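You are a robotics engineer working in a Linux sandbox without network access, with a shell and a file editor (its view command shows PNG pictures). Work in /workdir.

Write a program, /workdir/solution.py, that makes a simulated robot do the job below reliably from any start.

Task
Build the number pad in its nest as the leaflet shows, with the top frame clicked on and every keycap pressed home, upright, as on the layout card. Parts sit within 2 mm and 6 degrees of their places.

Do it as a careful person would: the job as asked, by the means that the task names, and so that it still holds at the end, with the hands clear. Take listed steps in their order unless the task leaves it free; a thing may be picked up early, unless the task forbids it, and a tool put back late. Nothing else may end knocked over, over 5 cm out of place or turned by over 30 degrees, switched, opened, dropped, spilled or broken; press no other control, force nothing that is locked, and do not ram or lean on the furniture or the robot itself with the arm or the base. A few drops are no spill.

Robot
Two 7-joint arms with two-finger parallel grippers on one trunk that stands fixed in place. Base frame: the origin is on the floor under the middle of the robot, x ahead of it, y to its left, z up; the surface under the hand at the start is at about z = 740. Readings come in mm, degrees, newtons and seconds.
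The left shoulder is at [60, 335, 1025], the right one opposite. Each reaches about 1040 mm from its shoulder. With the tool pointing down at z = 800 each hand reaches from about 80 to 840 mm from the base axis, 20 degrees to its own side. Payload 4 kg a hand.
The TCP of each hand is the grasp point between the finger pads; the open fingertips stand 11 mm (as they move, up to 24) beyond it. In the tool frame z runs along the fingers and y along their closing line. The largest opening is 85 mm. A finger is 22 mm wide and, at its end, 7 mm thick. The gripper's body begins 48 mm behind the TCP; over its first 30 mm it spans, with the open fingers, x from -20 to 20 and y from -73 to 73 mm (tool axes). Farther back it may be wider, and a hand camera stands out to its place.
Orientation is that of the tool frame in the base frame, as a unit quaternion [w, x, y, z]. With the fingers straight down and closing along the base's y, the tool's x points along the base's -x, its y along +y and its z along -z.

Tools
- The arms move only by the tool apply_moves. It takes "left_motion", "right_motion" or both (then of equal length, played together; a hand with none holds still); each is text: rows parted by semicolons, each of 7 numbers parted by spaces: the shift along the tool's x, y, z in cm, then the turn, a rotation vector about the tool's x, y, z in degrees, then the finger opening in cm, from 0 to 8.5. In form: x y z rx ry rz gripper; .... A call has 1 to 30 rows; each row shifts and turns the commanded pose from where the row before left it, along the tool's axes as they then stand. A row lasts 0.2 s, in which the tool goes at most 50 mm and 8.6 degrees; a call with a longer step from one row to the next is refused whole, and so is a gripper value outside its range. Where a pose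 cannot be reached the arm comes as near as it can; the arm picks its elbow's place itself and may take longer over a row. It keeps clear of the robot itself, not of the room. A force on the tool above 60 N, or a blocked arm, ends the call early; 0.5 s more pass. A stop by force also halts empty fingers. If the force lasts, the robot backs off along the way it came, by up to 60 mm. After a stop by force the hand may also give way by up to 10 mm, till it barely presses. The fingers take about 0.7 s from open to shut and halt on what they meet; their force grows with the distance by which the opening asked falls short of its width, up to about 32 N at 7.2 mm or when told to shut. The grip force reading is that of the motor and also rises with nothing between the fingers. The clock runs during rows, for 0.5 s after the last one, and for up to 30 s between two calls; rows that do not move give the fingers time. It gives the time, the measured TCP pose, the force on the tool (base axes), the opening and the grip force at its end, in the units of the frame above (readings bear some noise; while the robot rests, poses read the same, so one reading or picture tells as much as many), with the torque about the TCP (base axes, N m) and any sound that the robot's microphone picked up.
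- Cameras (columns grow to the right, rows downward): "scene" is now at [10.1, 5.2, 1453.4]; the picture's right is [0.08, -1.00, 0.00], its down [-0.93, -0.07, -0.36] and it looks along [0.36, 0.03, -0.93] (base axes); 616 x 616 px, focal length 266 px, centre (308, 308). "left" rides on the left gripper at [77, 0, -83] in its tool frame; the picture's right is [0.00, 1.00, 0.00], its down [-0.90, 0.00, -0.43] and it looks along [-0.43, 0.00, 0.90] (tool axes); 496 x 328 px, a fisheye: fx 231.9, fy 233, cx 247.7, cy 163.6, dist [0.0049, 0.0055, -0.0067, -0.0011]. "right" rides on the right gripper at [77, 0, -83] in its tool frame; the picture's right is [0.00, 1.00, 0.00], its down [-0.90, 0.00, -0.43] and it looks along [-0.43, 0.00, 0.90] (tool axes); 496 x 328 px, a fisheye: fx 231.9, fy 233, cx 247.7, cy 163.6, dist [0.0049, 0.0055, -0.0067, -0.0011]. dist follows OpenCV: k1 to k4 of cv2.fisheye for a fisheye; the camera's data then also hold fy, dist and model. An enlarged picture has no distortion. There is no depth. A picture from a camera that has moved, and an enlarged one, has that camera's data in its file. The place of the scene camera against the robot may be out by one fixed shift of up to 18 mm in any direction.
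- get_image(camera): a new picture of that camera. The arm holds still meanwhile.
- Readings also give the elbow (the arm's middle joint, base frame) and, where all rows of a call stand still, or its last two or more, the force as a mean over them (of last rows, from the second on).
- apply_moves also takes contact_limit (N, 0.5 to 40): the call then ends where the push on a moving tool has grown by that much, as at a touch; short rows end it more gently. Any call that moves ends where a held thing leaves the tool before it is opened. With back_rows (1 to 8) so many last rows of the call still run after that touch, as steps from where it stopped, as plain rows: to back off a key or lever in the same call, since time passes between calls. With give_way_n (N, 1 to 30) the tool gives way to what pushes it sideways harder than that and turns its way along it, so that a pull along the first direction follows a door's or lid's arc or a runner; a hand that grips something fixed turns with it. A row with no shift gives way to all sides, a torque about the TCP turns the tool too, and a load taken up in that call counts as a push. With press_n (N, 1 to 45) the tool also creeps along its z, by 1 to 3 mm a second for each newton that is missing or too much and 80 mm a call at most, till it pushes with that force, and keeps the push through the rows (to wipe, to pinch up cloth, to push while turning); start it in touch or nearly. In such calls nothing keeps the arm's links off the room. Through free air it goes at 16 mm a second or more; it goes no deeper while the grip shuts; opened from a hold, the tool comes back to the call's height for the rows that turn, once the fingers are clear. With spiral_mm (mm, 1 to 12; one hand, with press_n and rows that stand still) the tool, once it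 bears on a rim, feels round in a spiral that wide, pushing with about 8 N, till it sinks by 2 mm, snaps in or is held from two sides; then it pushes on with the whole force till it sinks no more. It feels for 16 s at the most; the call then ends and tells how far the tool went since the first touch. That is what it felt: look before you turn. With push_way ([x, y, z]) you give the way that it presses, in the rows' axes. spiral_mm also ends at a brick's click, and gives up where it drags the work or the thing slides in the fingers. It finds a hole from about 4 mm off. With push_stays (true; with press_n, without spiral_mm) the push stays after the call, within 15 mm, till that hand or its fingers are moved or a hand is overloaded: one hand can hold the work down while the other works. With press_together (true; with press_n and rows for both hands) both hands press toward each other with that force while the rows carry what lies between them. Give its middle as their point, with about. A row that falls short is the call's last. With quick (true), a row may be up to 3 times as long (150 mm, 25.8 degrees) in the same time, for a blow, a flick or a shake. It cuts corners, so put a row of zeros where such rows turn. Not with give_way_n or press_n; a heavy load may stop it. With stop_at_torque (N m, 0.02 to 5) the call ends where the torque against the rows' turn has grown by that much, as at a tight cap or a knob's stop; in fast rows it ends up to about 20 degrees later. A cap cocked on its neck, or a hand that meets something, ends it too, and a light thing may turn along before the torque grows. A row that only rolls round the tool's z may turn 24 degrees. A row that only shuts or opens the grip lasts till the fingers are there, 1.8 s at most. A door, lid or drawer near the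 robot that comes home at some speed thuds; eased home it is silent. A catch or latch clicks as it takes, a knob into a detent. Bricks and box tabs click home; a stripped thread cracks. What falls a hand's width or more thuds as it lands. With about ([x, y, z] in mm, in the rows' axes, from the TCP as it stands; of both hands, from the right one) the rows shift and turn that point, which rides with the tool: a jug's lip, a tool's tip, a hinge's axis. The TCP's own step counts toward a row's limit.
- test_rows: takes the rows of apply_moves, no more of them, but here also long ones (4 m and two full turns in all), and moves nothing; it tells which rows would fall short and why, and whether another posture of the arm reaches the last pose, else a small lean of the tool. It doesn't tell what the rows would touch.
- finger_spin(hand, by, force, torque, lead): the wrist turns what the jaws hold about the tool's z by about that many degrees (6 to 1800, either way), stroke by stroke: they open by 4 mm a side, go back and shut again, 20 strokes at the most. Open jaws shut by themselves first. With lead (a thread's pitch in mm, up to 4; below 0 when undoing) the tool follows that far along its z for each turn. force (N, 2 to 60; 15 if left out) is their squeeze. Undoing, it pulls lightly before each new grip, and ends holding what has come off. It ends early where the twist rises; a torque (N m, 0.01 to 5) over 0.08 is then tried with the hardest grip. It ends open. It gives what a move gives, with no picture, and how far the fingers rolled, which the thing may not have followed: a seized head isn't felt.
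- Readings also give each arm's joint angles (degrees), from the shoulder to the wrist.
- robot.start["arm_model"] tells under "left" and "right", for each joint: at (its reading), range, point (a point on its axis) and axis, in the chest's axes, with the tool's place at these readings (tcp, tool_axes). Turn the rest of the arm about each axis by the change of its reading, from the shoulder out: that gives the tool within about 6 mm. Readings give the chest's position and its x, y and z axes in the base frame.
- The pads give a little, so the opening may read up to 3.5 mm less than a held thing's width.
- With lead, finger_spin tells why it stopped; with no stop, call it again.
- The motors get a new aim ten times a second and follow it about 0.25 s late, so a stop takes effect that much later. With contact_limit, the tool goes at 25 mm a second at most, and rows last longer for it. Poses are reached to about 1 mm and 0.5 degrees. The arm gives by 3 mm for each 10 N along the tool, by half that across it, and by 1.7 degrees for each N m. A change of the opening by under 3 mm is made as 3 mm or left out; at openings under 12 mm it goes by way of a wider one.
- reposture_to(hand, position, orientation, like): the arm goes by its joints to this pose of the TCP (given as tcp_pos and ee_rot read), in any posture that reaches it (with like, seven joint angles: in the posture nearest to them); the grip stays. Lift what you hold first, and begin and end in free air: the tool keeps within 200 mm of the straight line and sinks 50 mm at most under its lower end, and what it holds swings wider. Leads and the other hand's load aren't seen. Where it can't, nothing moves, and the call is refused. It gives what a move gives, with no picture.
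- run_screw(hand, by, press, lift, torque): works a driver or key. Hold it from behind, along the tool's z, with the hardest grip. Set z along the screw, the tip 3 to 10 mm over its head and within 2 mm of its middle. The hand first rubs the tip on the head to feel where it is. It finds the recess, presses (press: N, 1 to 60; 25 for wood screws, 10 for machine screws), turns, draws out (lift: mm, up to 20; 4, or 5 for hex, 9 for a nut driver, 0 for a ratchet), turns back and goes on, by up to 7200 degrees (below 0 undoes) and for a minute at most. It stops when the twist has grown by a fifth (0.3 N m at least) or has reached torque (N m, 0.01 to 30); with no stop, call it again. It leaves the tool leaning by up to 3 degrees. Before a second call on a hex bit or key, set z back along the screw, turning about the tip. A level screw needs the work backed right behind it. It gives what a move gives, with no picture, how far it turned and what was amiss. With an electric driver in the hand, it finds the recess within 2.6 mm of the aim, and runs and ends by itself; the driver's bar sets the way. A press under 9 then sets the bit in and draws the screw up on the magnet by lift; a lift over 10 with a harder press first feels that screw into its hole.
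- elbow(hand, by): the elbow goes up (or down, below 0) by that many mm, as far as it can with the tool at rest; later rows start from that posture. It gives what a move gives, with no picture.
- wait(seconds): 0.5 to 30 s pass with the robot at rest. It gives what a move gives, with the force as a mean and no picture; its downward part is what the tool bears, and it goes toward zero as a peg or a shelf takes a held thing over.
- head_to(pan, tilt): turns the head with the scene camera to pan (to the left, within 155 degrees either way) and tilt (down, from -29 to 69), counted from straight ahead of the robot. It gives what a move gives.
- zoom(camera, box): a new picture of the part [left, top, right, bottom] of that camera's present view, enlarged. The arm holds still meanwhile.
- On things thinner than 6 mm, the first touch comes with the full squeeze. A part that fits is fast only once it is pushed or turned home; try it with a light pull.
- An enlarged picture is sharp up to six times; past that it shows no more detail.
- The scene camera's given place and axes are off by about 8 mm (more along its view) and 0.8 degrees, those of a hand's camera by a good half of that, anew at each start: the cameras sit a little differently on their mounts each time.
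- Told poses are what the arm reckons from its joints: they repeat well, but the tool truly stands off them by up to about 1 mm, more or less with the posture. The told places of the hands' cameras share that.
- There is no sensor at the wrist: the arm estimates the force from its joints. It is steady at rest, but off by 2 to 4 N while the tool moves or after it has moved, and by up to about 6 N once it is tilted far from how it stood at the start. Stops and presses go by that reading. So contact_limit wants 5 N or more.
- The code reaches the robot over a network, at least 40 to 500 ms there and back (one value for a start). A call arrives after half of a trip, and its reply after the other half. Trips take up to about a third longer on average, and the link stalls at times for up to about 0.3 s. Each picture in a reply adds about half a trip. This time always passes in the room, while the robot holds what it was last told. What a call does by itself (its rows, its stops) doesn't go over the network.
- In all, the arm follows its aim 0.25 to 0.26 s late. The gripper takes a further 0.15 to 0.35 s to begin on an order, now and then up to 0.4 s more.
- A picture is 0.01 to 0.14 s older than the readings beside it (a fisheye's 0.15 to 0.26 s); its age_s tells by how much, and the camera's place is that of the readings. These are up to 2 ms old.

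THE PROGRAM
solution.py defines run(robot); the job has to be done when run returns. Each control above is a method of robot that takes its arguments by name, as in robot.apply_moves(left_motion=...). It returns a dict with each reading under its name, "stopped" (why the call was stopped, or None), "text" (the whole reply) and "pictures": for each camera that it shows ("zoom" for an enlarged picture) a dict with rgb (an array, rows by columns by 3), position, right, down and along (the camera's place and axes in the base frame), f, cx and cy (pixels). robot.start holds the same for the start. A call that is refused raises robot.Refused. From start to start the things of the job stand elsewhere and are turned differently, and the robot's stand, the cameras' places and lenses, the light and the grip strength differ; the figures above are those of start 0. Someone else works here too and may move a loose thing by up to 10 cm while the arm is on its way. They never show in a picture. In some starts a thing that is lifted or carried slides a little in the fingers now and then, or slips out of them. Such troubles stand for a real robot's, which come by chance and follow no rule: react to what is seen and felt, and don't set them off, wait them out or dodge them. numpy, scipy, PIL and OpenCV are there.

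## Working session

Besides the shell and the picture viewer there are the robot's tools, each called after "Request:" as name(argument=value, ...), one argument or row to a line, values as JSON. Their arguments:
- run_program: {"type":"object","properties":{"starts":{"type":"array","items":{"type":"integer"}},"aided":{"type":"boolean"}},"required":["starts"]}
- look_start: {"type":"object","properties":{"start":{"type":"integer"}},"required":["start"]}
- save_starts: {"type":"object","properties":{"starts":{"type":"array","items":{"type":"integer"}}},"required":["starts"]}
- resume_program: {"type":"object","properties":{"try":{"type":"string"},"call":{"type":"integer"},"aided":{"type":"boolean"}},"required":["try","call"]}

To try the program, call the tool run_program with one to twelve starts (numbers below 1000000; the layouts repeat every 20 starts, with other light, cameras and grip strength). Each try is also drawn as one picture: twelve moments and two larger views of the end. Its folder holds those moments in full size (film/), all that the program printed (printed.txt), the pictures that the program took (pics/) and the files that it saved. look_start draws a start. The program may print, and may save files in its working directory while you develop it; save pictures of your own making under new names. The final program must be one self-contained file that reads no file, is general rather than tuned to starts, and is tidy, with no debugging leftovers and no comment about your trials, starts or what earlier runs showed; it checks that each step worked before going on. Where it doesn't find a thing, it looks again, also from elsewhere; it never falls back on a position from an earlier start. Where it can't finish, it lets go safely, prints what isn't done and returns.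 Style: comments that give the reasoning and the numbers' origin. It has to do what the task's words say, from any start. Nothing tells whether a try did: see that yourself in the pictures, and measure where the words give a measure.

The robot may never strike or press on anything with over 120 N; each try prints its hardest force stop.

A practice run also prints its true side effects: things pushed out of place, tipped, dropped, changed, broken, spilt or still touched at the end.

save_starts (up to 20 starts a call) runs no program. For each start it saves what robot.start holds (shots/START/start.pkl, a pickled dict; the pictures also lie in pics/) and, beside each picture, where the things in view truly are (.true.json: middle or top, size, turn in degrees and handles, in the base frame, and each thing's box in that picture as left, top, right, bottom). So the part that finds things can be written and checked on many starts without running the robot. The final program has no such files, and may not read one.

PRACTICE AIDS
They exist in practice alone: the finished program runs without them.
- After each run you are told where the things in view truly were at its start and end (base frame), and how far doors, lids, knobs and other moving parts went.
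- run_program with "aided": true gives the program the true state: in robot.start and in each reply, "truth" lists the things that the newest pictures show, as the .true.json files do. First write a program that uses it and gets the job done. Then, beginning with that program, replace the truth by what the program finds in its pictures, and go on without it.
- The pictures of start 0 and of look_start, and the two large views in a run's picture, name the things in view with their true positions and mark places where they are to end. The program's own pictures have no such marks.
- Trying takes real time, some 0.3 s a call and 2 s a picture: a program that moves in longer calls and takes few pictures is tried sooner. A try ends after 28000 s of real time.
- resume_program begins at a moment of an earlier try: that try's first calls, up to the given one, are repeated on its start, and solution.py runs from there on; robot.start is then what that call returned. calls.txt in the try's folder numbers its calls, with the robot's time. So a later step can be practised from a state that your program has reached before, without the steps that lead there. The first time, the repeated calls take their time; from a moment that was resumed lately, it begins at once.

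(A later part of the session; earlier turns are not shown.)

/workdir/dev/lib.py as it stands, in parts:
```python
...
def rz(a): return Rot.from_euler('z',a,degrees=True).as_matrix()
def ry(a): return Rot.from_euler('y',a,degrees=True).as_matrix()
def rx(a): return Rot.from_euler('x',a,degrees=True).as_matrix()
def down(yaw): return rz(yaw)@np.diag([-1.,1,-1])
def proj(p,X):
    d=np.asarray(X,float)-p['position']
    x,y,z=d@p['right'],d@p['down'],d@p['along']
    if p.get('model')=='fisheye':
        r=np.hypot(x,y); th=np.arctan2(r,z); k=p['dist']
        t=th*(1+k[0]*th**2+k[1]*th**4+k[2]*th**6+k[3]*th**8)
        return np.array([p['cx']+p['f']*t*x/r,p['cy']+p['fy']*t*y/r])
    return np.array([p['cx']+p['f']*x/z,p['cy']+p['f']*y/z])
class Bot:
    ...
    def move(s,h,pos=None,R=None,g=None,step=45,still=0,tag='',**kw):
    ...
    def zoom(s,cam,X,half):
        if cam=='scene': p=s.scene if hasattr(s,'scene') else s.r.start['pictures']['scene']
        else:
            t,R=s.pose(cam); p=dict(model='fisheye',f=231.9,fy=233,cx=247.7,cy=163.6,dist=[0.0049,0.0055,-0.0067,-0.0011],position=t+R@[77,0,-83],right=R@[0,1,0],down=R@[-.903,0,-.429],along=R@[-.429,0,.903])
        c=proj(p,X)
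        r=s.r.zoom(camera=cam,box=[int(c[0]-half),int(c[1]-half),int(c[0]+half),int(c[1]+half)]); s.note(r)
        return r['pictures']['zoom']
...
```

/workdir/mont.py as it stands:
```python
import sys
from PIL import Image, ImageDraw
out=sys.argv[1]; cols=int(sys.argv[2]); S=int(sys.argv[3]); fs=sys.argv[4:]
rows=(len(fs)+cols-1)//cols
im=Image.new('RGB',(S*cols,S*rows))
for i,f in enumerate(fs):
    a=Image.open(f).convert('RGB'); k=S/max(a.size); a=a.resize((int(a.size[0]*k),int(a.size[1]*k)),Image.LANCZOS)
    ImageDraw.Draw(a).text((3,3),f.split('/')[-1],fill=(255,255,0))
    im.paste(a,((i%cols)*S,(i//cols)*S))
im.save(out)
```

```bash
cd /workdir; cut -c1-200 runs/003_start0/printed.txt | head -32; P=runs/003_start0/pics; ls $P/*zoom.png;  python3 mont.py pics/a.png 3 496 $P/*zoom.png
```

```text
dict_keys(['stopped', 'text', 'taken', 'truth', 'pictures']) taken
           t=4.2 l pos [329.6 400.2 999.6] err [-0.4  0.2 -0.4] [-0.34  0.    0.  ] F [1.8, -1.1, -1.1] open 85.3 0.0  
           t=6.4 r pos [ 329.4 -280.   800.6] err [-0.6  0.   0.6] [0.46 0.   0.  ] F [-1.4, 0.3, 1.1] open 0.0 25.3  
wait       t=7.8 r pos [ 330.2 -280.1  800.9] err [ 0.2 -0.1  0.9] [0.23 0.   0.  ] F [-1.3, 0.4, 0.9] open 0.0 25.6  
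wait       t=9.2 r pos [ 330.2 -280.1  800.8] err [ 0.2 -0.1  0.8] [0.23 0.   0.  ] F [-1.3, 0.4, 1.0] open 0.0 25.9  
wait       t=10.6 r pos [ 330.2 -280.1  800.8] err [ 0.2 -0.1  0.8] [0.23 0.   0.  ] F [-1.3, 0.4, 0.9] open 0.0 25.5  
           t=12.2 r pos [ 329.7 -280.7  775.2] err [-0.3 -0.7  0.2] [0.34 0.   0.  ] F [-1.5, 0.8, 0.6] open 0.0 25.8  
wait       t=13.6 r pos [ 329.8 -280.9  775.6] err [-0.2 -0.9  0.6] [0.23 0.   0.  ] F [-1.6, 1.1, 0.8] open 0.0 25.5  
touch0     t=16.1 r pos [ 329.4 -279.8  763.7] err [-0.6  0.2 13.7] [0.23 0.   0.  ] F [-1.0, 0.4, 3.6] open 0.0 26.3 stopped in row 8 (right hand): the force on the tool changed by as much as was ask
wait       t=17.5 r pos [ 329.5 -279.9  763.7] err [ 0.1 -0.1  0. ] [0. 0. 0.] F [-1.1, 0.4, 3.3] open 0.0 25.6  
wait       t=19.0 r pos [ 329.5 -279.9  763.7] err [ 0.1 -0.1  0. ] [0. 0. 0.] F [-1.1, 0.4, 3.4] open 0.0 25.9  
           t=20.9 r pos [ 329.4 -280.   773.5] err [ 0.  -0.2 -0.2] [0. 0. 0.] F [-1.7, -1.0, 2.6] open 18.1 0.1  
wait       t=22.4 r pos [ 329.4 -280.   773.5] err [ 0.  -0.2 -0.2] [0. 0. 0.] F [-1.6, -1.0, 2.5] open 18.1 0.0  
touch18    t=24.8 r pos [ 329.6 -280.5  764. ] err [ 0.2 -0.7 10.3] [0. 0. 0.] F [-1.1, 1.0, 2.3] open 18.1 0.1 stopped in row 8 (right hand): the force on the tool changed by as much as was asked; th
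wait       t=26.2 r pos [ 329.6 -280.5  764. ] err [0. 0. 0.] [0. 0. 0.] F [-1.3, 1.1, 1.6] open 18.1 0.3  
           t=28.1 r pos [ 329.3 -280.   774.2] err [-0.3  0.5  0.2] [0. 0. 0.] F [-0.3, 1.4, 0.9] open 30.0 0.0  
wait       t=29.4 r pos [ 329.4 -280.   774.2] err [-0.2  0.5  0.2] [0. 0. 0.] F [-0.4, 1.4, 0.9] open 30.0 0.1  
touch30    t=31.9 r pos [ 330.5 -280.3  763.5] err [0.9 0.2 9.5] [-0.11  0.    0.  ] F [-1.9, 1.6, 1.3] open 30.0 0.1 stopped in row 8 (right hand): the force on the tool changed by as much as was ask
wait       t=33.3 r pos [ 330.5 -280.3  763.5] err [0. 0. 0.] [0.11 0.   0.  ] F [-2.1, 1.7, 0.9] open 30.0 0.0  
           t=35.1 r pos [ 329.9 -280.3  773.4] err [-0.6  0.  -0.1] [0.11 0.   0.  ] F [-0.4, 0.7, -0.4] open 56.7 0.1  
wait       t=36.5 r pos [ 330.  -280.3  773.4] err [-0.5  0.  -0.1] [0.11 0.   0.  ] F [-0.4, 0.8, -0.2] open 56.7 0.0  
touch57    t=39.4 r pos [ 330.3 -280.2  759.5] err [-0.2  0.1 11. ] [0. 0. 0.] F [0.4, 1.0, 2.3] open 57.1 0.5 stopped in row 10 (right hand): the force on the tool changed by as much as was asked; th
wait       t=40.8 r pos [ 330.3 -280.3  759.5] err [ 0.  -0.1  0. ] [0. 0. 0.] F [0.2, 0.9, 1.6] open 57.1 0.3  
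           t=42.6 r pos [ 329.6 -280.7  769.7] err [-0.7 -0.5  0.2] [0. 0. 0.] F [-1.3, 0.0, 1.3] open 69.9 0.0  
wait       t=44.0 r pos [ 329.7 -280.7  769.8] err [-0.6 -0.5  0.3] [0. 0. 0.] F [-1.3, 0.0, 1.4] open 69.9 0.0  
touch70    t=46.7 r pos [ 329.8 -279.8  756.1] err [-0.5  0.4 11.6] [0. 0. 0.] F [-1.1, -0.1, 2.3] open 69.9 0.3 stopped in row 9 (right hand): the force on the tool changed by as much as was asked; t
wait       t=48.1 r pos [ 329.8 -279.8  756.1] err [0. 0. 0.] [0. 0. 0.] F [-1.2, 0.0, 2.0] open 69.9 0.6  
           t=49.9 r pos [ 330.2 -279.7  816.2] err [0.4 0.1 0.1] [0. 0. 0.] F [-0.7, 0.7, 2.5] open 30.0 0.1  
   TRUTH seven keycap [306.0, -148.0, 749.0] -71.0 0 [740.0, 757.0]
           t=51.9 r pos [ 306.1 -148.3  819.7] err [ 0.1 -0.3 -0.3] [-0.13  0.09  0.  ] F [-1.1, -1.7, 0.4] open 30.0 0.0  
           t=54.7 r pos [ 305.8 -148.3  774.2] err [-0.2 -0.3 -0.8] [-0.13  0.09  0.  ] F [-0.2, 1.3, 1.1] open 30.0 0.1  
grip       t=57.5 r pos [ 306.  -148.2  774.4] err [ 0.  -0.2 -0.6] [-0.11 -0.02  0.  ] F [-0.2, 1.4, 1.1] open 16.8 25.6  
runs/003_start0/pics/008_zoom.png
runs/003_start0/pics/039_zoom.png
runs/003_start0/pics/041_zoom.png
runs/003_start0/pics/044_zoom.png
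runs/003_start0/pics/046_zoom.png
runs/003_start0/pics/051_zoom.png
runs/003_start0/pics/052_zoom.png
runs/003_start0/pics/055_zoom.png
runs/003_start0/pics/057_zoom.png
```

View /workdir/pics/a.png

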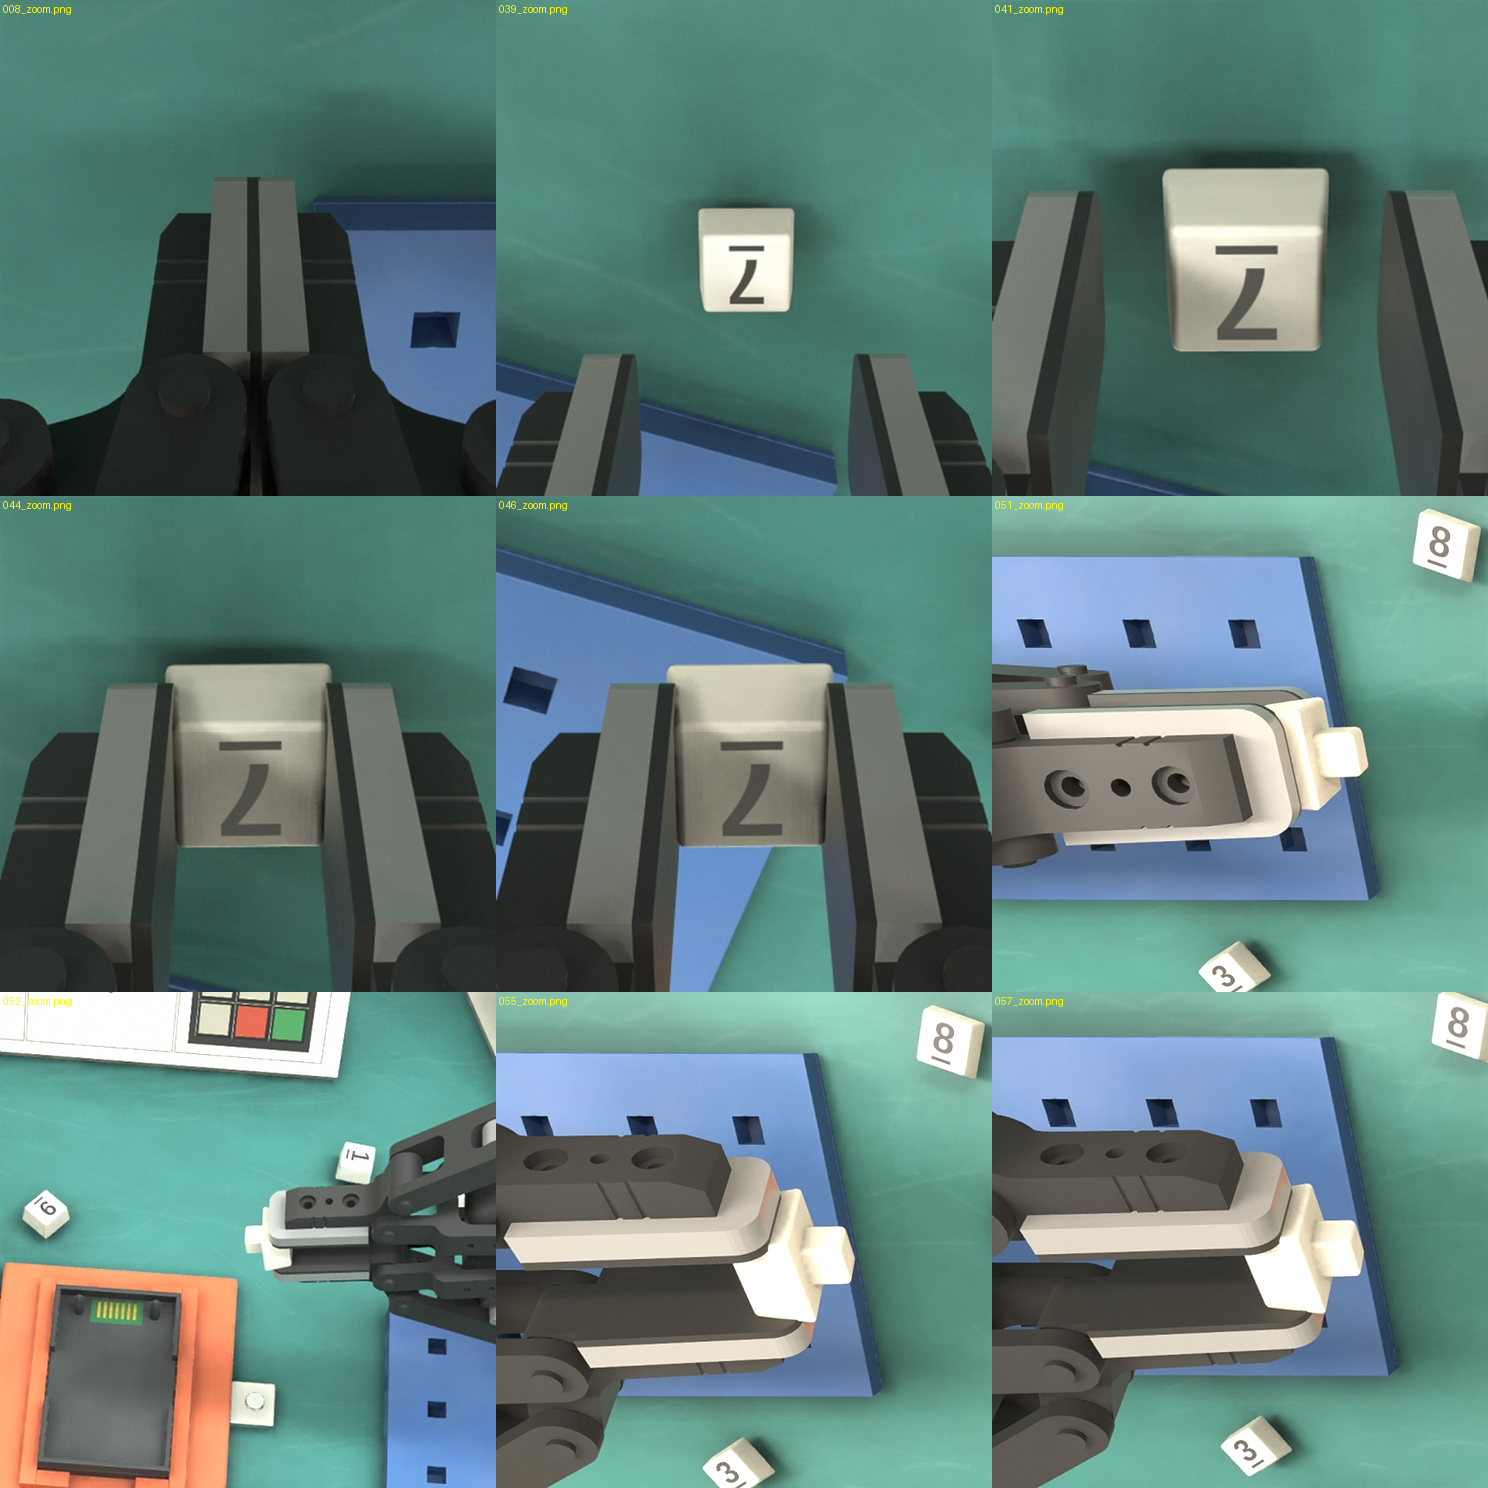

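```bash
cd /workdir
cat > dev/e2.py <<'EOF'
def run(robot):
    b=Bot(robot)
    b.move('right',[330,-400,1000],down(0))
    C=np.array([410,25,758.])
    for yaw,dx,z in [(0,0,860),(0,60,860),(60,0,860),(120,0,860),(-40,0,860),(180,0,880)]:
        if yaw==180: yaw=150
        b.move('left',C*[1,1,0]+[dx,0,z],down(yaw),g=85,still=3)
        b.zoom('left',C,95)
    for k,t in b.truth.items():
        if 'keycap' not in k: print(t)
    b.move('left',[400,60,840],rx(-30)@down(90),still=3)
    b.zoom('left',C,95)
    b.move('left',[400,160,860],down(17),still=3)
    M=np.array([378,255,757.])
    for nm in ['blue dome sheet','green membrane','top frame']:
        M=np.array(b.truth[nm]['centre'])
        for yaw,dx in [(17,0),(17,60),(107,0)]:
            b.move('left',M*[1,1,0]+[dx,0,860],down(yaw),still=3)
            b.zoom('left',M,95)
    M=np.array([378,255,757.])
    b.move('left',[400,255,850],down(17),still=3)
    b.move('left',[370,252,810],rz(17)@ry(-35)@down(0),still=3)
    b.zoom('left',M,140)
    for k,t in b.truth.items():
        if 'keycap' not in k: print(t)
EOF
cat dev/lib.py dev/e2.py > solution.py
```

```text
(no output)
```

Request:
run_program(
  starts=[0],
  aided=true,
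)

```text
start 0: the program crashed; ended at 9 s after 5 calls; force stops 0; side effects: none; picture: runs/004_start0/film.png
truly, at the start (base frame, mm): green membrane middle [378.0, 255.0, 757.0], turned -73.0 degrees; blue dome sheet middle [404.0, 170.0, 759.0], turned -73.0 degrees; top frame middle [353.0, 339.0, 761.0], turned -73.0 degrees; seven keycap middle [306.0, -148.0, 749.0], turned -71.0 degrees; eight keycap middle [347.0, -63.0, 749.0], turned 72.0 degrees; nine keycap middle [508.0, 66.0, 749.0], turned 140.0 degrees; four keycap middle [277.0, -225.0, 749.0], turned -160.0 degrees; five keycap middle [299.0, -2.0, 749.0], turned 108.0 degrees; six keycap middle [508.0, -313.0, 749.0], turned 91.0 degrees; one keycap middle [553.0, -93.0, 749.0], turned 171.0 degrees; two keycap middle [540.0, -145.0, 749.0], turned 114.0 degrees; three keycap middle [500.0, -171.0, 749.0], turned 121.0 degrees; zero keycap middle [497.0, 111.0, 749.0], turned -83.0 degrees; delete keycap middle [326.0, -353.0, 749.0], turned -156.0 degrees; enter keycap middle [285.0, -352.0, 749.0], turned -146.0 degrees; keycap carrier middle [410.0, -190.0, 745.0], turned -90.0 degrees
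truly, at the end (base frame, mm): green membrane middle [378.0, 255.0, 757.0], turned -73.0 degrees; blue dome sheet middle [404.0, 170.0, 759.0], turned -73.0 degrees; top frame middle [353.0, 339.0, 761.0], turned -73.0 degrees; seven keycap middle [306.0, -148.0, 749.0], turned -71.0 degrees; eight keycap middle [347.0, -63.0, 749.0], turned 72.0 degrees; nine keycap middle [508.0, 66.0, 749.0], turned 140.0 degrees; four keycap middle [277.0, -225.0, 749.0], turned -160.0 degrees; five keycap middle [299.0, -2.0, 749.0], turned 108.0 degrees; six keycap middle [508.0, -313.0, 749.0], turned 91.0 degrees; one keycap middle [553.0, -93.0, 749.0], turned 171.0 degrees; two keycap middle [540.0, -145.0, 749.0], turned 114.0 degrees; three keycap middle [500.0, -171.0, 749.0], turned 121.0 degrees; zero keycap middle [497.0, 111.0, 749.0], turned -83.0 degrees; delete keycap middle [326.0, -353.0, 749.0], turned -156.0 degrees; enter keycap middle [285.0, -352.0, 749.0], turned -146.0 degrees; bottom case middle [410.0, 25.0, 758.0], turned -90.0 degrees
           t=3.3 r pos [ 330.1 -399.2  999.8] err [ 0.1  0.8 -0.2] [ 0.34 -0.11  0.  ] F [-0.3, 0.1, 0.9] open 85.3 0.0  
           t=6.2 l pos [409.9  25.1 860.5] err [-0.1  0.1  0.5] [0.   0.11 0.  ] F [0.8, 0.9, -1.5] open 85.3 0.1  
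           t=8.6 l pos [469.8  25.2 860.1] err [-0.2  0.2  0.1] [0.   0.11 0.  ] F [0.9, -0.9, -0.9] open 85.3 0.0  
Traceback (most recent call last):
  File "solution.py", line 71, in run
    b.zoom('left',C,95)
    ~~~~~~^^^^^^^^^^^^^
  File "solution.py", line 60, in zoom
    r=s.r.zoom(camera=cam,box=[int(c[0]-half),int(c[1]-half),int(c[0]+half),int(c[1]+half)]); s.note(r)
Refused: -12 is not a number from 0 to 328
```

```bash
cd /workdir; D=$(ls -d runs/* | tail -1); cut -c1-220 $D/printed.txt | head -50; P=$D/pics; ls $P/*zoom.png | tr '\n' ' ';  python3 mont.py pics/a.png 5 400 $P/*zoom.png
```

```text
           t=3.3 r pos [ 330.1 -399.2  999.8] err [ 0.1  0.8 -0.2] [ 0.34 -0.11  0.  ] F [-0.3, 0.1, 0.9] open 85.3 0.0  
           t=6.2 l pos [409.9  25.1 860.5] err [-0.1  0.1  0.5] [0.   0.11 0.  ] F [0.8, 0.9, -1.5] open 85.3 0.1  
           t=8.6 l pos [469.8  25.2 860.1] err [-0.2  0.2  0.1] [0.   0.11 0.  ] F [0.9, -0.9, -0.9] open 85.3 0.0  
Traceback (most recent call last):
  File "solution.py", line 71, in run
    b.zoom('left',C,95)
    ~~~~~~^^^^^^^^^^^^^
  File "solution.py", line 60, in zoom
    r=s.r.zoom(camera=cam,box=[int(c[0]-half),int(c[1]-half),int(c[0]+half),int(c[1]+half)]); s.note(r)
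Refused: -12 is not a number from 0 to 328
runs/004_start0/pics/004_zoom.png 
```

View /workdir/pics/a.png

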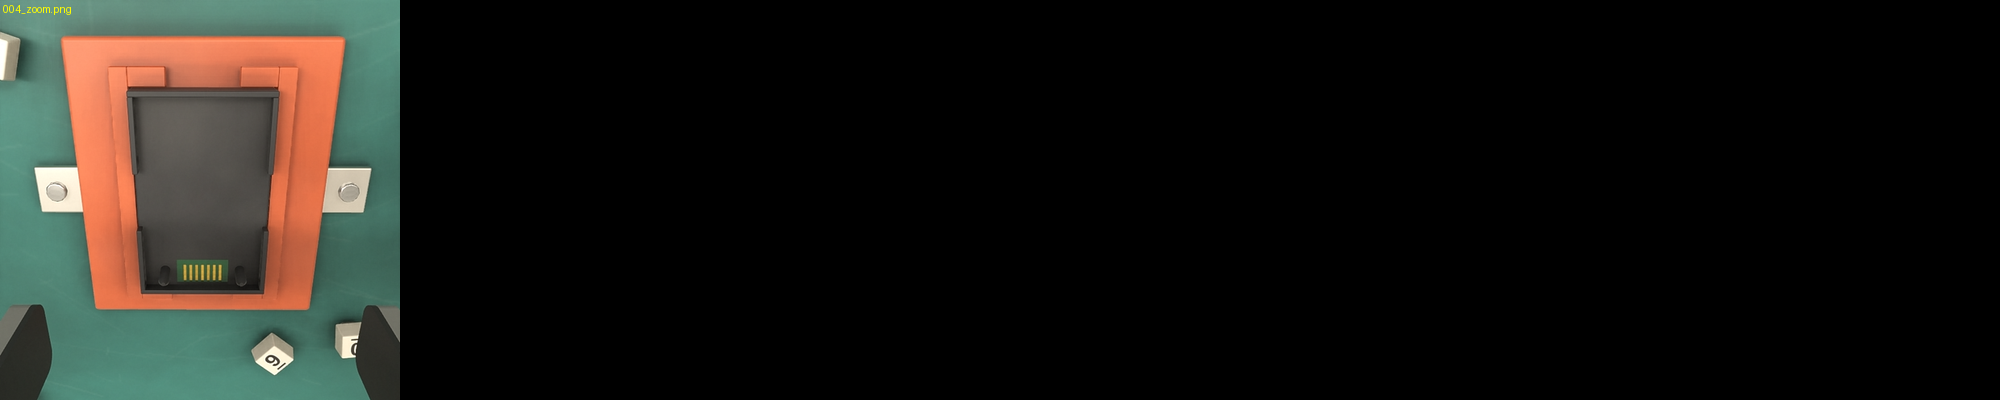

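```bash
cd /workdir; python3 - <<'EOF'
s=open('dev/lib.py').read()
s=s.replace("        c=proj(p,X)\n        r=s.r.zoom","        c=proj(p,X); c=np.clip(c,half,np.array([616,616] if cam=='scene' else [496,328])-half)\n        r=s.r.zoom")
open('dev/lib.py','w').write(s)
EOF
cat dev/lib.py dev/e2.py > solution.py
```

```text
(no output)
```

Request:
run_program(
  starts=[0],
  aided=true,
)

```text
start 0: the program ran to its end; ended at 66 s after 37 calls; force stops 0; side effects: none; picture: runs/005_start0/film.png
truly, at the start (base frame, mm): green membrane middle [378.0, 255.0, 757.0], turned -73.0 degrees; blue dome sheet middle [404.0, 170.0, 759.0], turned -73.0 degrees; top frame middle [353.0, 339.0, 761.0], turned -73.0 degrees; seven keycap middle [306.0, -148.0, 749.0], turned -71.0 degrees; eight keycap middle [347.0, -63.0, 749.0], turned 72.0 degrees; nine keycap middle [508.0, 66.0, 749.0], turned 140.0 degrees; four keycap middle [277.0, -225.0, 749.0], turned -160.0 degrees; five keycap middle [299.0, -2.0, 749.0], turned 108.0 degrees; six keycap middle [508.0, -313.0, 749.0], turned 91.0 degrees; one keycap middle [553.0, -93.0, 749.0], turned 171.0 degrees; two keycap middle [540.0, -145.0, 749.0], turned 114.0 degrees; three keycap middle [500.0, -171.0, 749.0], turned 121.0 degrees; zero keycap middle [497.0, 111.0, 749.0], turned -83.0 degrees; delete keycap middle [326.0, -353.0, 749.0], turned -156.0 degrees; enter keycap middle [285.0, -352.0, 749.0], turned -146.0 degrees; keycap carrier middle [410.0, -190.0, 745.0], turned -90.0 degrees
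truly, at the end (base frame, mm): green membrane middle [378.0, 255.0, 757.0], turned -73.0 degrees; blue dome sheet middle [404.0, 170.0, 759.0], turned -73.0 degrees; top frame middle [353.0, 339.0, 761.0], turned -73.0 degrees; seven keycap middle [306.0, -148.0, 749.0], turned -71.0 degrees; eight keycap middle [347.0, -63.0, 749.0], turned 72.0 degrees; nine keycap middle [508.0, 66.0, 749.0], turned 140.0 degrees; four keycap middle [277.0, -225.0, 749.0], turned -160.0 degrees; five keycap middle [299.0, -2.0, 749.0], turned 108.0 degrees; six keycap middle [508.0, -313.0, 749.0], turned 91.0 degrees; one keycap middle [553.0, -93.0, 749.0], turned 171.0 degrees; two keycap middle [540.0, -145.0, 749.0], turned 114.0 degrees; three keycap middle [500.0, -171.0, 749.0], turned 121.0 degrees; zero keycap middle [497.0, 111.0, 749.0], turned -83.0 degrees; delete keycap middle [326.0, -353.0, 749.0], turned -156.0 degrees; enter keycap middle [285.0, -352.0, 749.0], turned -146.0 degrees; bottom case middle [410.0, 25.0, 758.0], turned -90.0 degrees
0, 758.0], 'size': [63.0, 100.0, 20.0], 'yaw': -90.0, 'tilt': 0, 'foot_top_z': [748.0, 768.0]}
           t=27.6 l pos [407.1  25.2 866.4] err [  7.1 -34.8  26.4] [  3.12  43.9  163.83] F [2.1, -0.4, -1.0] open 85.3 0.0  
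           t=29.2 l pos [406.   25.  866.8] err [   6.  -135.     6.8] [   0.63   -0.46 -117.55] F [2.0, -0.6, -0.8] open 85.3 0.1  
           t=30.3 l pos [407.1  24.3 867.9] err [   3.1 -145.7    7.9] [   0.47   -0.35 -117.55] F [1.7, -0.3, -1.0] open 85.3 0.0  
           t=32.8 l pos [379.7 -29.  867.4] err [ -84.3 -199.     7.4] [   0.72   -0.17 -117.55] F [1.3, -0.5, -1.4] open 85.3 0.1  
           t=37.2 l pos [406.9  24.  868. ] err [   2.9 -146.     8. ] [   1.1    -0.13 -117.9 ] F [2.5, -0.7, -0.4] open 85.3 0.1  
           t=41.0 l pos [479.8  10.2 868. ] err [ 101.8 -244.8    8. ] [   0.62   -0.57 -102.7 ] F [0.8, -0.9, -1.2] open 85.3 0.1  
           t=43.5 l pos [466.6 -48.1 867.9] err [  28.6 -303.1    7.9] [   0.77   -0.68 -102.54] F [1.2, 0.7, -1.4] open 85.3 0.1  
           t=47.9 l pos [479.9  10.3 868.3] err [ 101.9 -244.7    8.3] [   0.82   -0.44 -102.64] F [0.4, 0.0, -0.5] open 85.3 0.0  
           t=51.6 l pos [553.3  15.6 869. ] err [ 200.3 -323.4    9. ] [  0.54  -0.18 -88.03] F [0.3, -0.2, -0.8] open 85.3 0.1  
           t=53.5 l pos [553.3   4.  868.3] err [ 140.3 -335.     8.3] [  0.56  -0.3  -87.87] F [0.1, 0.5, -1.1] open 85.3 0.0  
           t=58.0 l pos [551.2  64.6 868.5] err [ 198.2 -274.4    8.5] [  0.46  -0.65 -87.55] F [1.3, -1.1, -1.5] open 85.3 0.0  
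           t=62.4 l pos [469.5  13.6 857.8] err [  69.5 -241.4    7.8] [  0.72  -0.53 -87.46] F [1.3, 0.8, 0.1] open 85.3 0.0  
           t=65.1 l pos [465.7  43.8 818. ] err [  95.7 -208.2    8. ] [  0.65  -0.48 -87.39] F [2.7, 0.7, -0.3] open 85.3 0.1  
{'name': 'green membrane', 'centre': [378.0, 255.0, 757.0], 'size': [57.0, 94.0, 1.0], 'yaw': -73.0, 'tilt': 0, 'foot_top_z': [757.0, 758.0]}
{'name': 'blue dome sheet', 'centre': [404.0, 170.0, 759.0], 'size': [57.0, 94.0, 4.0], 'yaw': -73.0, 'tilt': 0, 'foot_top_z': [757.0, 761.0]}
{'name': 'top frame', 'centre': [353.0, 339.0, 761.0], 'size': [63.0, 100.0, 9.0], 'yaw': -73.0, 'tilt': 0, 'foot_top_z': [757.0, 766.0]}
{'name': 'bottom case', 'centre': [410.0, 25.0, 758.0], 'size': [63.0, 100.0, 20.0], 'yaw': -90.0, 'tilt': 0, 'foot_top_z': [748.0, 768.0]}
{'name': 'leaflet', 'centre': [712.0, 126.0, 873.0], 'size': [420.0, 193.0, 265.0], 'yaw': -91.0, 'tilt': 0, 'foot_top_z': [740.0, 1005.0]}
```

```bash
cd /workdir; D=$(ls -d runs/* | tail -1); cut -c1-220 $D/printed.txt | grep -v ' l pos .*0.[01]  $' | head -50; P=$D/pics; ls $P/*zoom.png | tr '\n' ' ';  python3 mont.py pics/a.png 5 400 $P/*zoom.png
```

```text
           t=3.3 r pos [ 329.8 -399.3  999.6] err [-0.2  0.7 -0.4] [ 0.34 -0.11  0.11] F [-0.1, 0.6, 1.0] open 85.3 0.0  
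{'name': 'green membrane', 'centre': [378.0, 255.0, 757.0], 'size': [57.0, 94.0, 1.0], 'yaw': -73.0, 'tilt': 0, 'foot_top_z': [757.0, 758.0]}
{'name': 'blue dome sheet', 'centre': [404.0, 170.0, 759.0], 'size': [57.0, 94.0, 4.0], 'yaw': -73.0, 'tilt': 0, 'foot_top_z': [757.0, 761.0]}
{'name': 'top frame', 'centre': [353.0, 339.0, 761.0], 'size': [63.0, 100.0, 9.0], 'yaw': -73.0, 'tilt': 0, 'foot_top_z': [757.0, 766.0]}
{'name': 'bottom case', 'centre': [410.0, 25.0, 758.0], 'size': [63.0, 100.0, 20.0], 'yaw': -90.0, 'tilt': 0, 'foot_top_z': [748.0, 768.0]}
{'name': 'green membrane', 'centre': [378.0, 255.0, 757.0], 'size': [57.0, 94.0, 1.0], 'yaw': -73.0, 'tilt': 0, 'foot_top_z': [757.0, 758.0]}
{'name': 'blue dome sheet', 'centre': [404.0, 170.0, 759.0], 'size': [57.0, 94.0, 4.0], 'yaw': -73.0, 'tilt': 0, 'foot_top_z': [757.0, 761.0]}
{'name': 'top frame', 'centre': [353.0, 339.0, 761.0], 'size': [63.0, 100.0, 9.0], 'yaw': -73.0, 'tilt': 0, 'foot_top_z': [757.0, 766.0]}
{'name': 'bottom case', 'centre': [410.0, 25.0, 758.0], 'size': [63.0, 100.0, 20.0], 'yaw': -90.0, 'tilt': 0, 'foot_top_z': [748.0, 768.0]}
{'name': 'leaflet', 'centre': [712.0, 126.0, 873.0], 'size': [420.0, 193.0, 265.0], 'yaw': -91.0, 'tilt': 0, 'foot_top_z': [740.0, 1005.0]}
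runs/005_start0/pics/004_zoom.png runs/005_start0/pics/006_zoom.png runs/005_start0/pics/009_zoom.png runs/005_start0/pics/011_zoom.png runs/005_start0/pics/014_zoom.png runs/005_start0/pics/016_zoom.png runs/005_start0/pics/019_zoom.png runs/005_start0/pics/022_zoom.png runs/005_start0/pics/025_zoom.png runs/005_start0/pics/027_zoom.png runs/005_start0/pics/030_zoom.png runs/005_start0/pics/032_zoom.png runs/005_start0/pics/035_zoom.png runs/005_start0/pics/037_zoom.png runs/005_start0/pics/040_zoom.png runs/005_start0/pics/042_zoom.png runs/005_start0/pics/046_zoom.png 
```

View /workdir/pics/a.png

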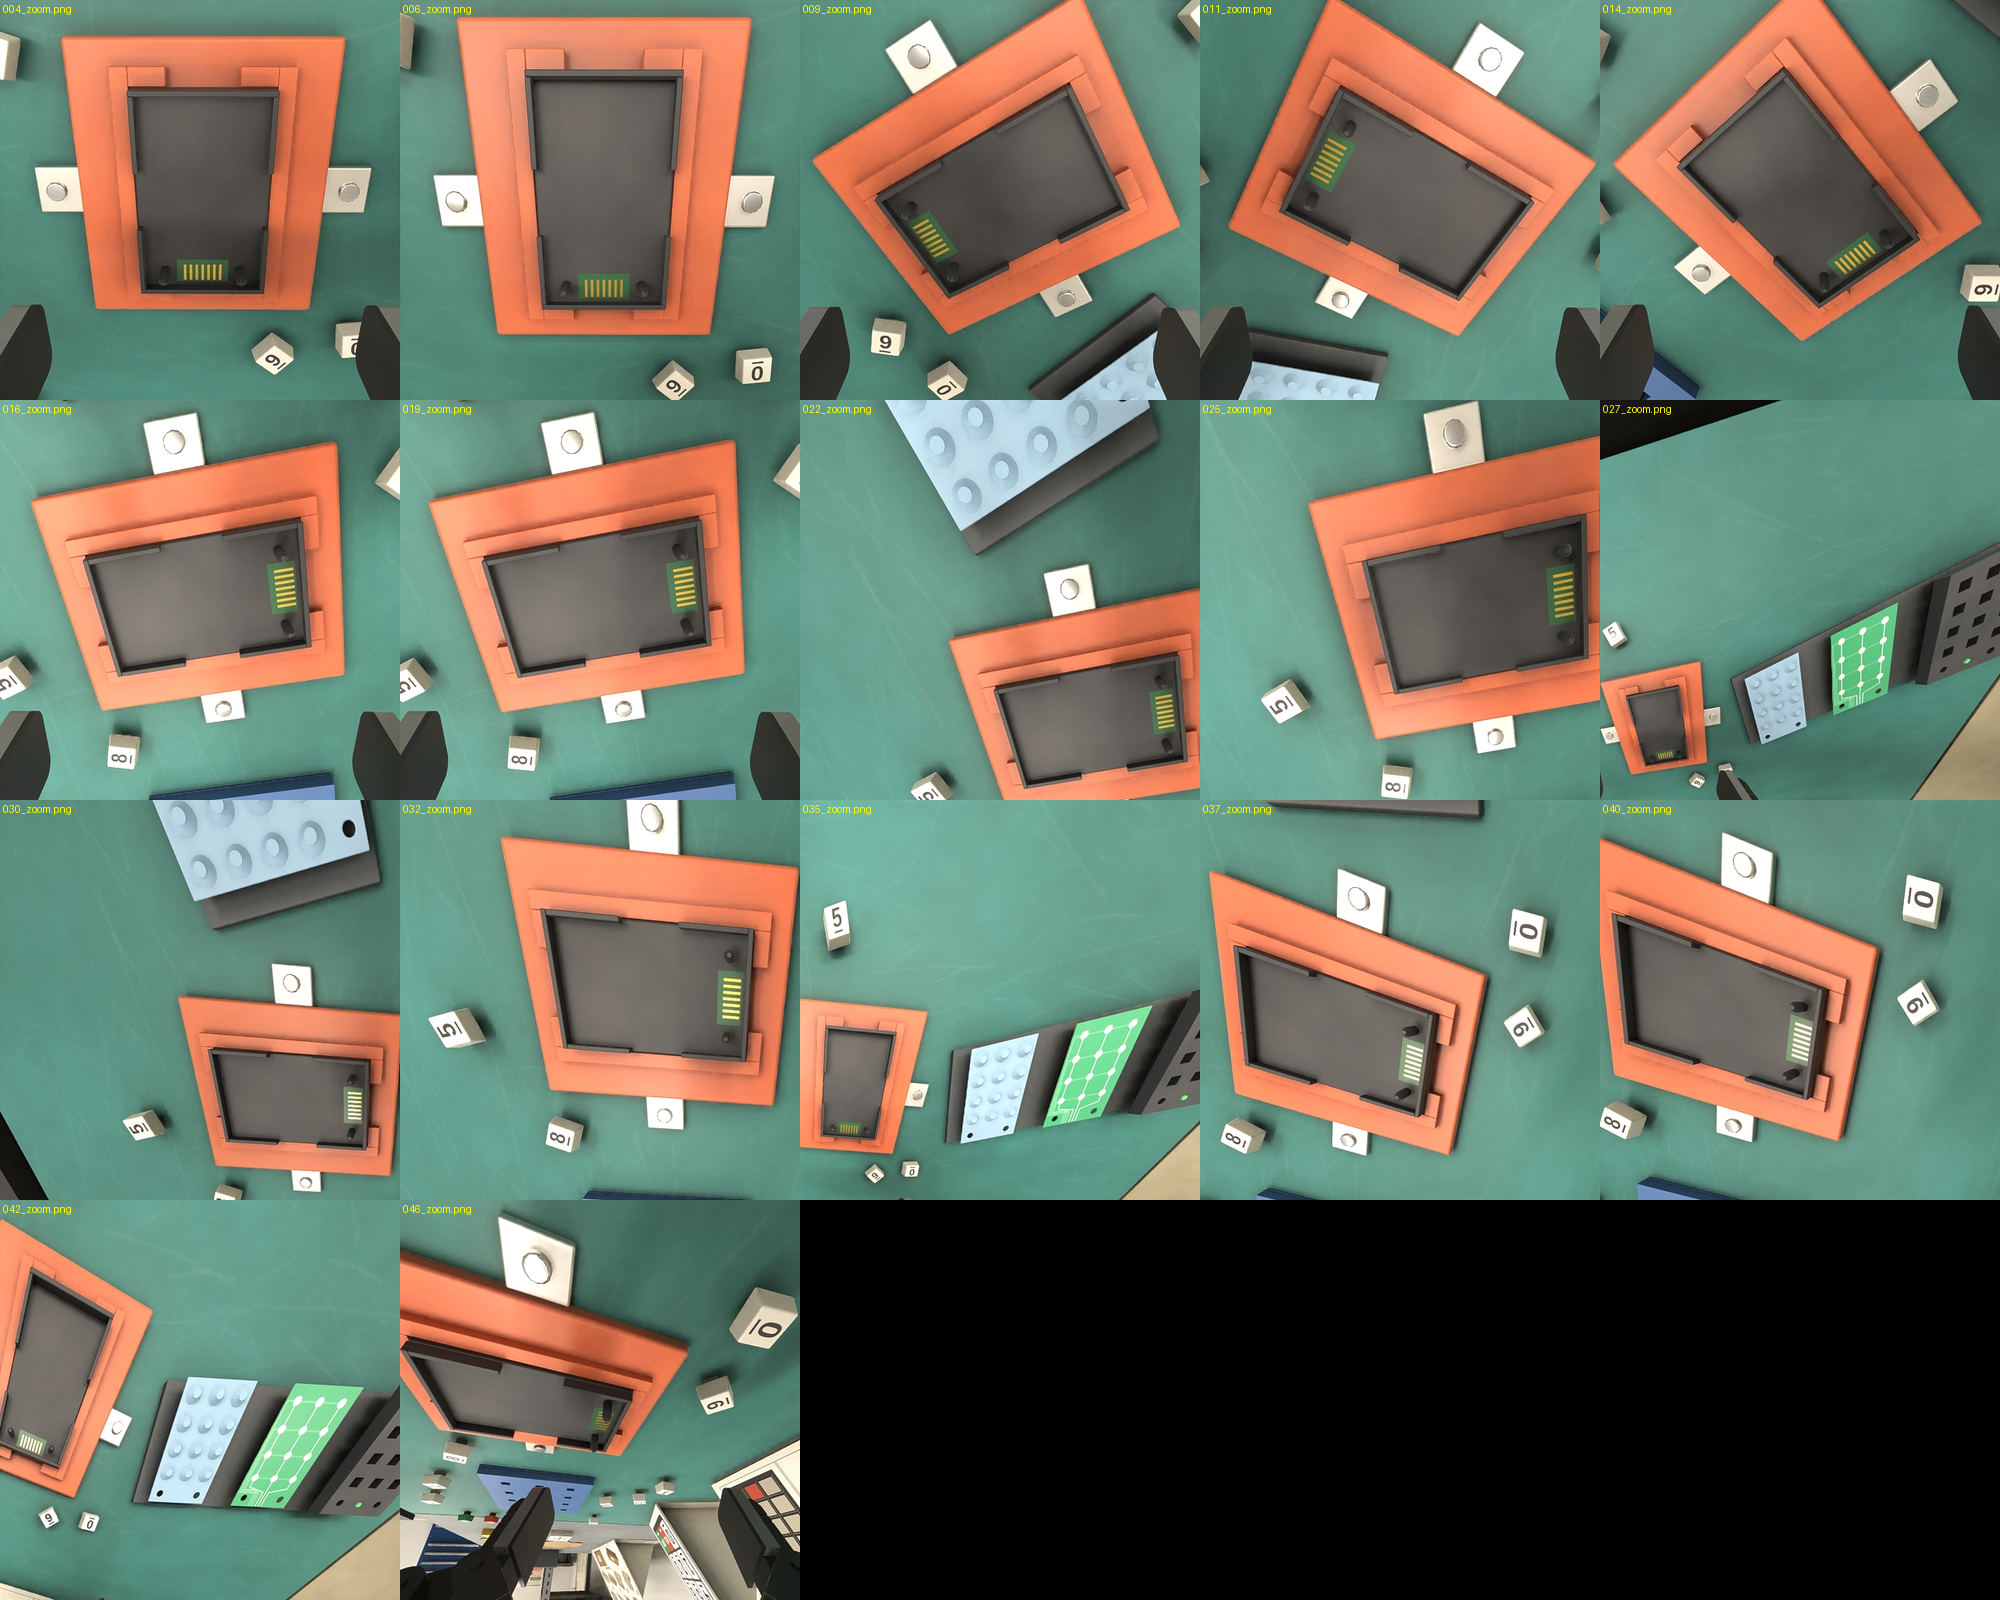

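```bash
cd /workdir; cat > dev/off.py <<'EOF'
import numpy as np, json, cv2, glob
from PIL import Image
from scipy.spatial.transform import Rotation as Rot
np.set_printoptions(precision=2,suppress=True,linewidth=200)
def load(f):
    f=f.replace('.png','').replace('.json','')
    p=json.load(open(f+'.json')); p={k:(np.array(v) if isinstance(v,list) else v) for k,v in p.items()}
    p['rgb']=np.array(Image.open(f+'.png').convert('RGB')); return p
def proj(p,X):
    d=np.asarray(X,float)-p['position']
    x,y,z=d@p['right'],d@p['down'],d@p['along']
    if p.get('model')=='fisheye':
        r=np.hypot(x,y); th=np.arctan2(r,z); k=p['dist']
        t=th*(1+k[0]*th**2+k[1]*th**4+k[2]*th**6+k[3]*th**8)
        return np.stack([p['cx']+p['f']*t*x/r,p['cy']+p['fy']*t*y/r],-1)
    return np.stack([p['cx']+p['f']*x/z,p['cy']+p['f']*y/z],-1)
def rect(p,c,z,hu,hv,res,yaw=0,grid=10,gamma=1):
    u=np.arange(hu,-hu,-res); v=np.arange(hv,-hv,-res)
    U,V=np.meshgrid(u,v,indexing='ij'); a=np.radians(yaw)
    X=np.stack([c[0]+U*np.cos(a)-V*np.sin(a),c[1]+U*np.sin(a)+V*np.cos(a),U*0+z],-1)
    q=proj(p,X).astype(np.float32)
    im=cv2.remap(p['rgb'],q[...,0],q[...,1],cv2.INTER_CUBIC)
    im=(255*(im/255.)**gamma).astype(np.uint8)
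    if grid:
        for t in np.arange(-200,200,grid):
            i=int(round((hu-t)/res)); j=int(round((hv-t)/res))
            if 0<=i<len(u): im[i,::4]=(255,255,0); cv2.putText(im,'%d'%t,(0,i),0,.4,(255,255,255))
            if 0<=j<len(v): im[::4,j]=(255,255,0); cv2.putText(im,'%d'%t,(j,10),0,.4,(255,255,255))
    return im
EOF
python3 - <<'EOF'
import sys; sys.path.insert(0,'dev')
from off import *
P='runs/005_start0/pics/'
p=load(P+'006_zoom'); print({k:v for k,v in p.items() if k!='rgb'})
ims=[rect(p,(410,25),748,85,90,.2),rect(p,(410,25),768,85,45,.2,gamma=.6)]
Image.fromarray(np.hstack(ims)).save('pics/a.png')
EOF
```

```text
{'position': array([393.5,  25.7, 944.7]), 'right': array([-0.,  1., -0.]), 'down': array([0.9 , 0.  , 0.43]), 'along': array([ 0.43,  0.  , -0.9 ]), 'f': 468.2, 'cx': 252.9, 'cy': 432.7, 'age_s': 0.212}
```

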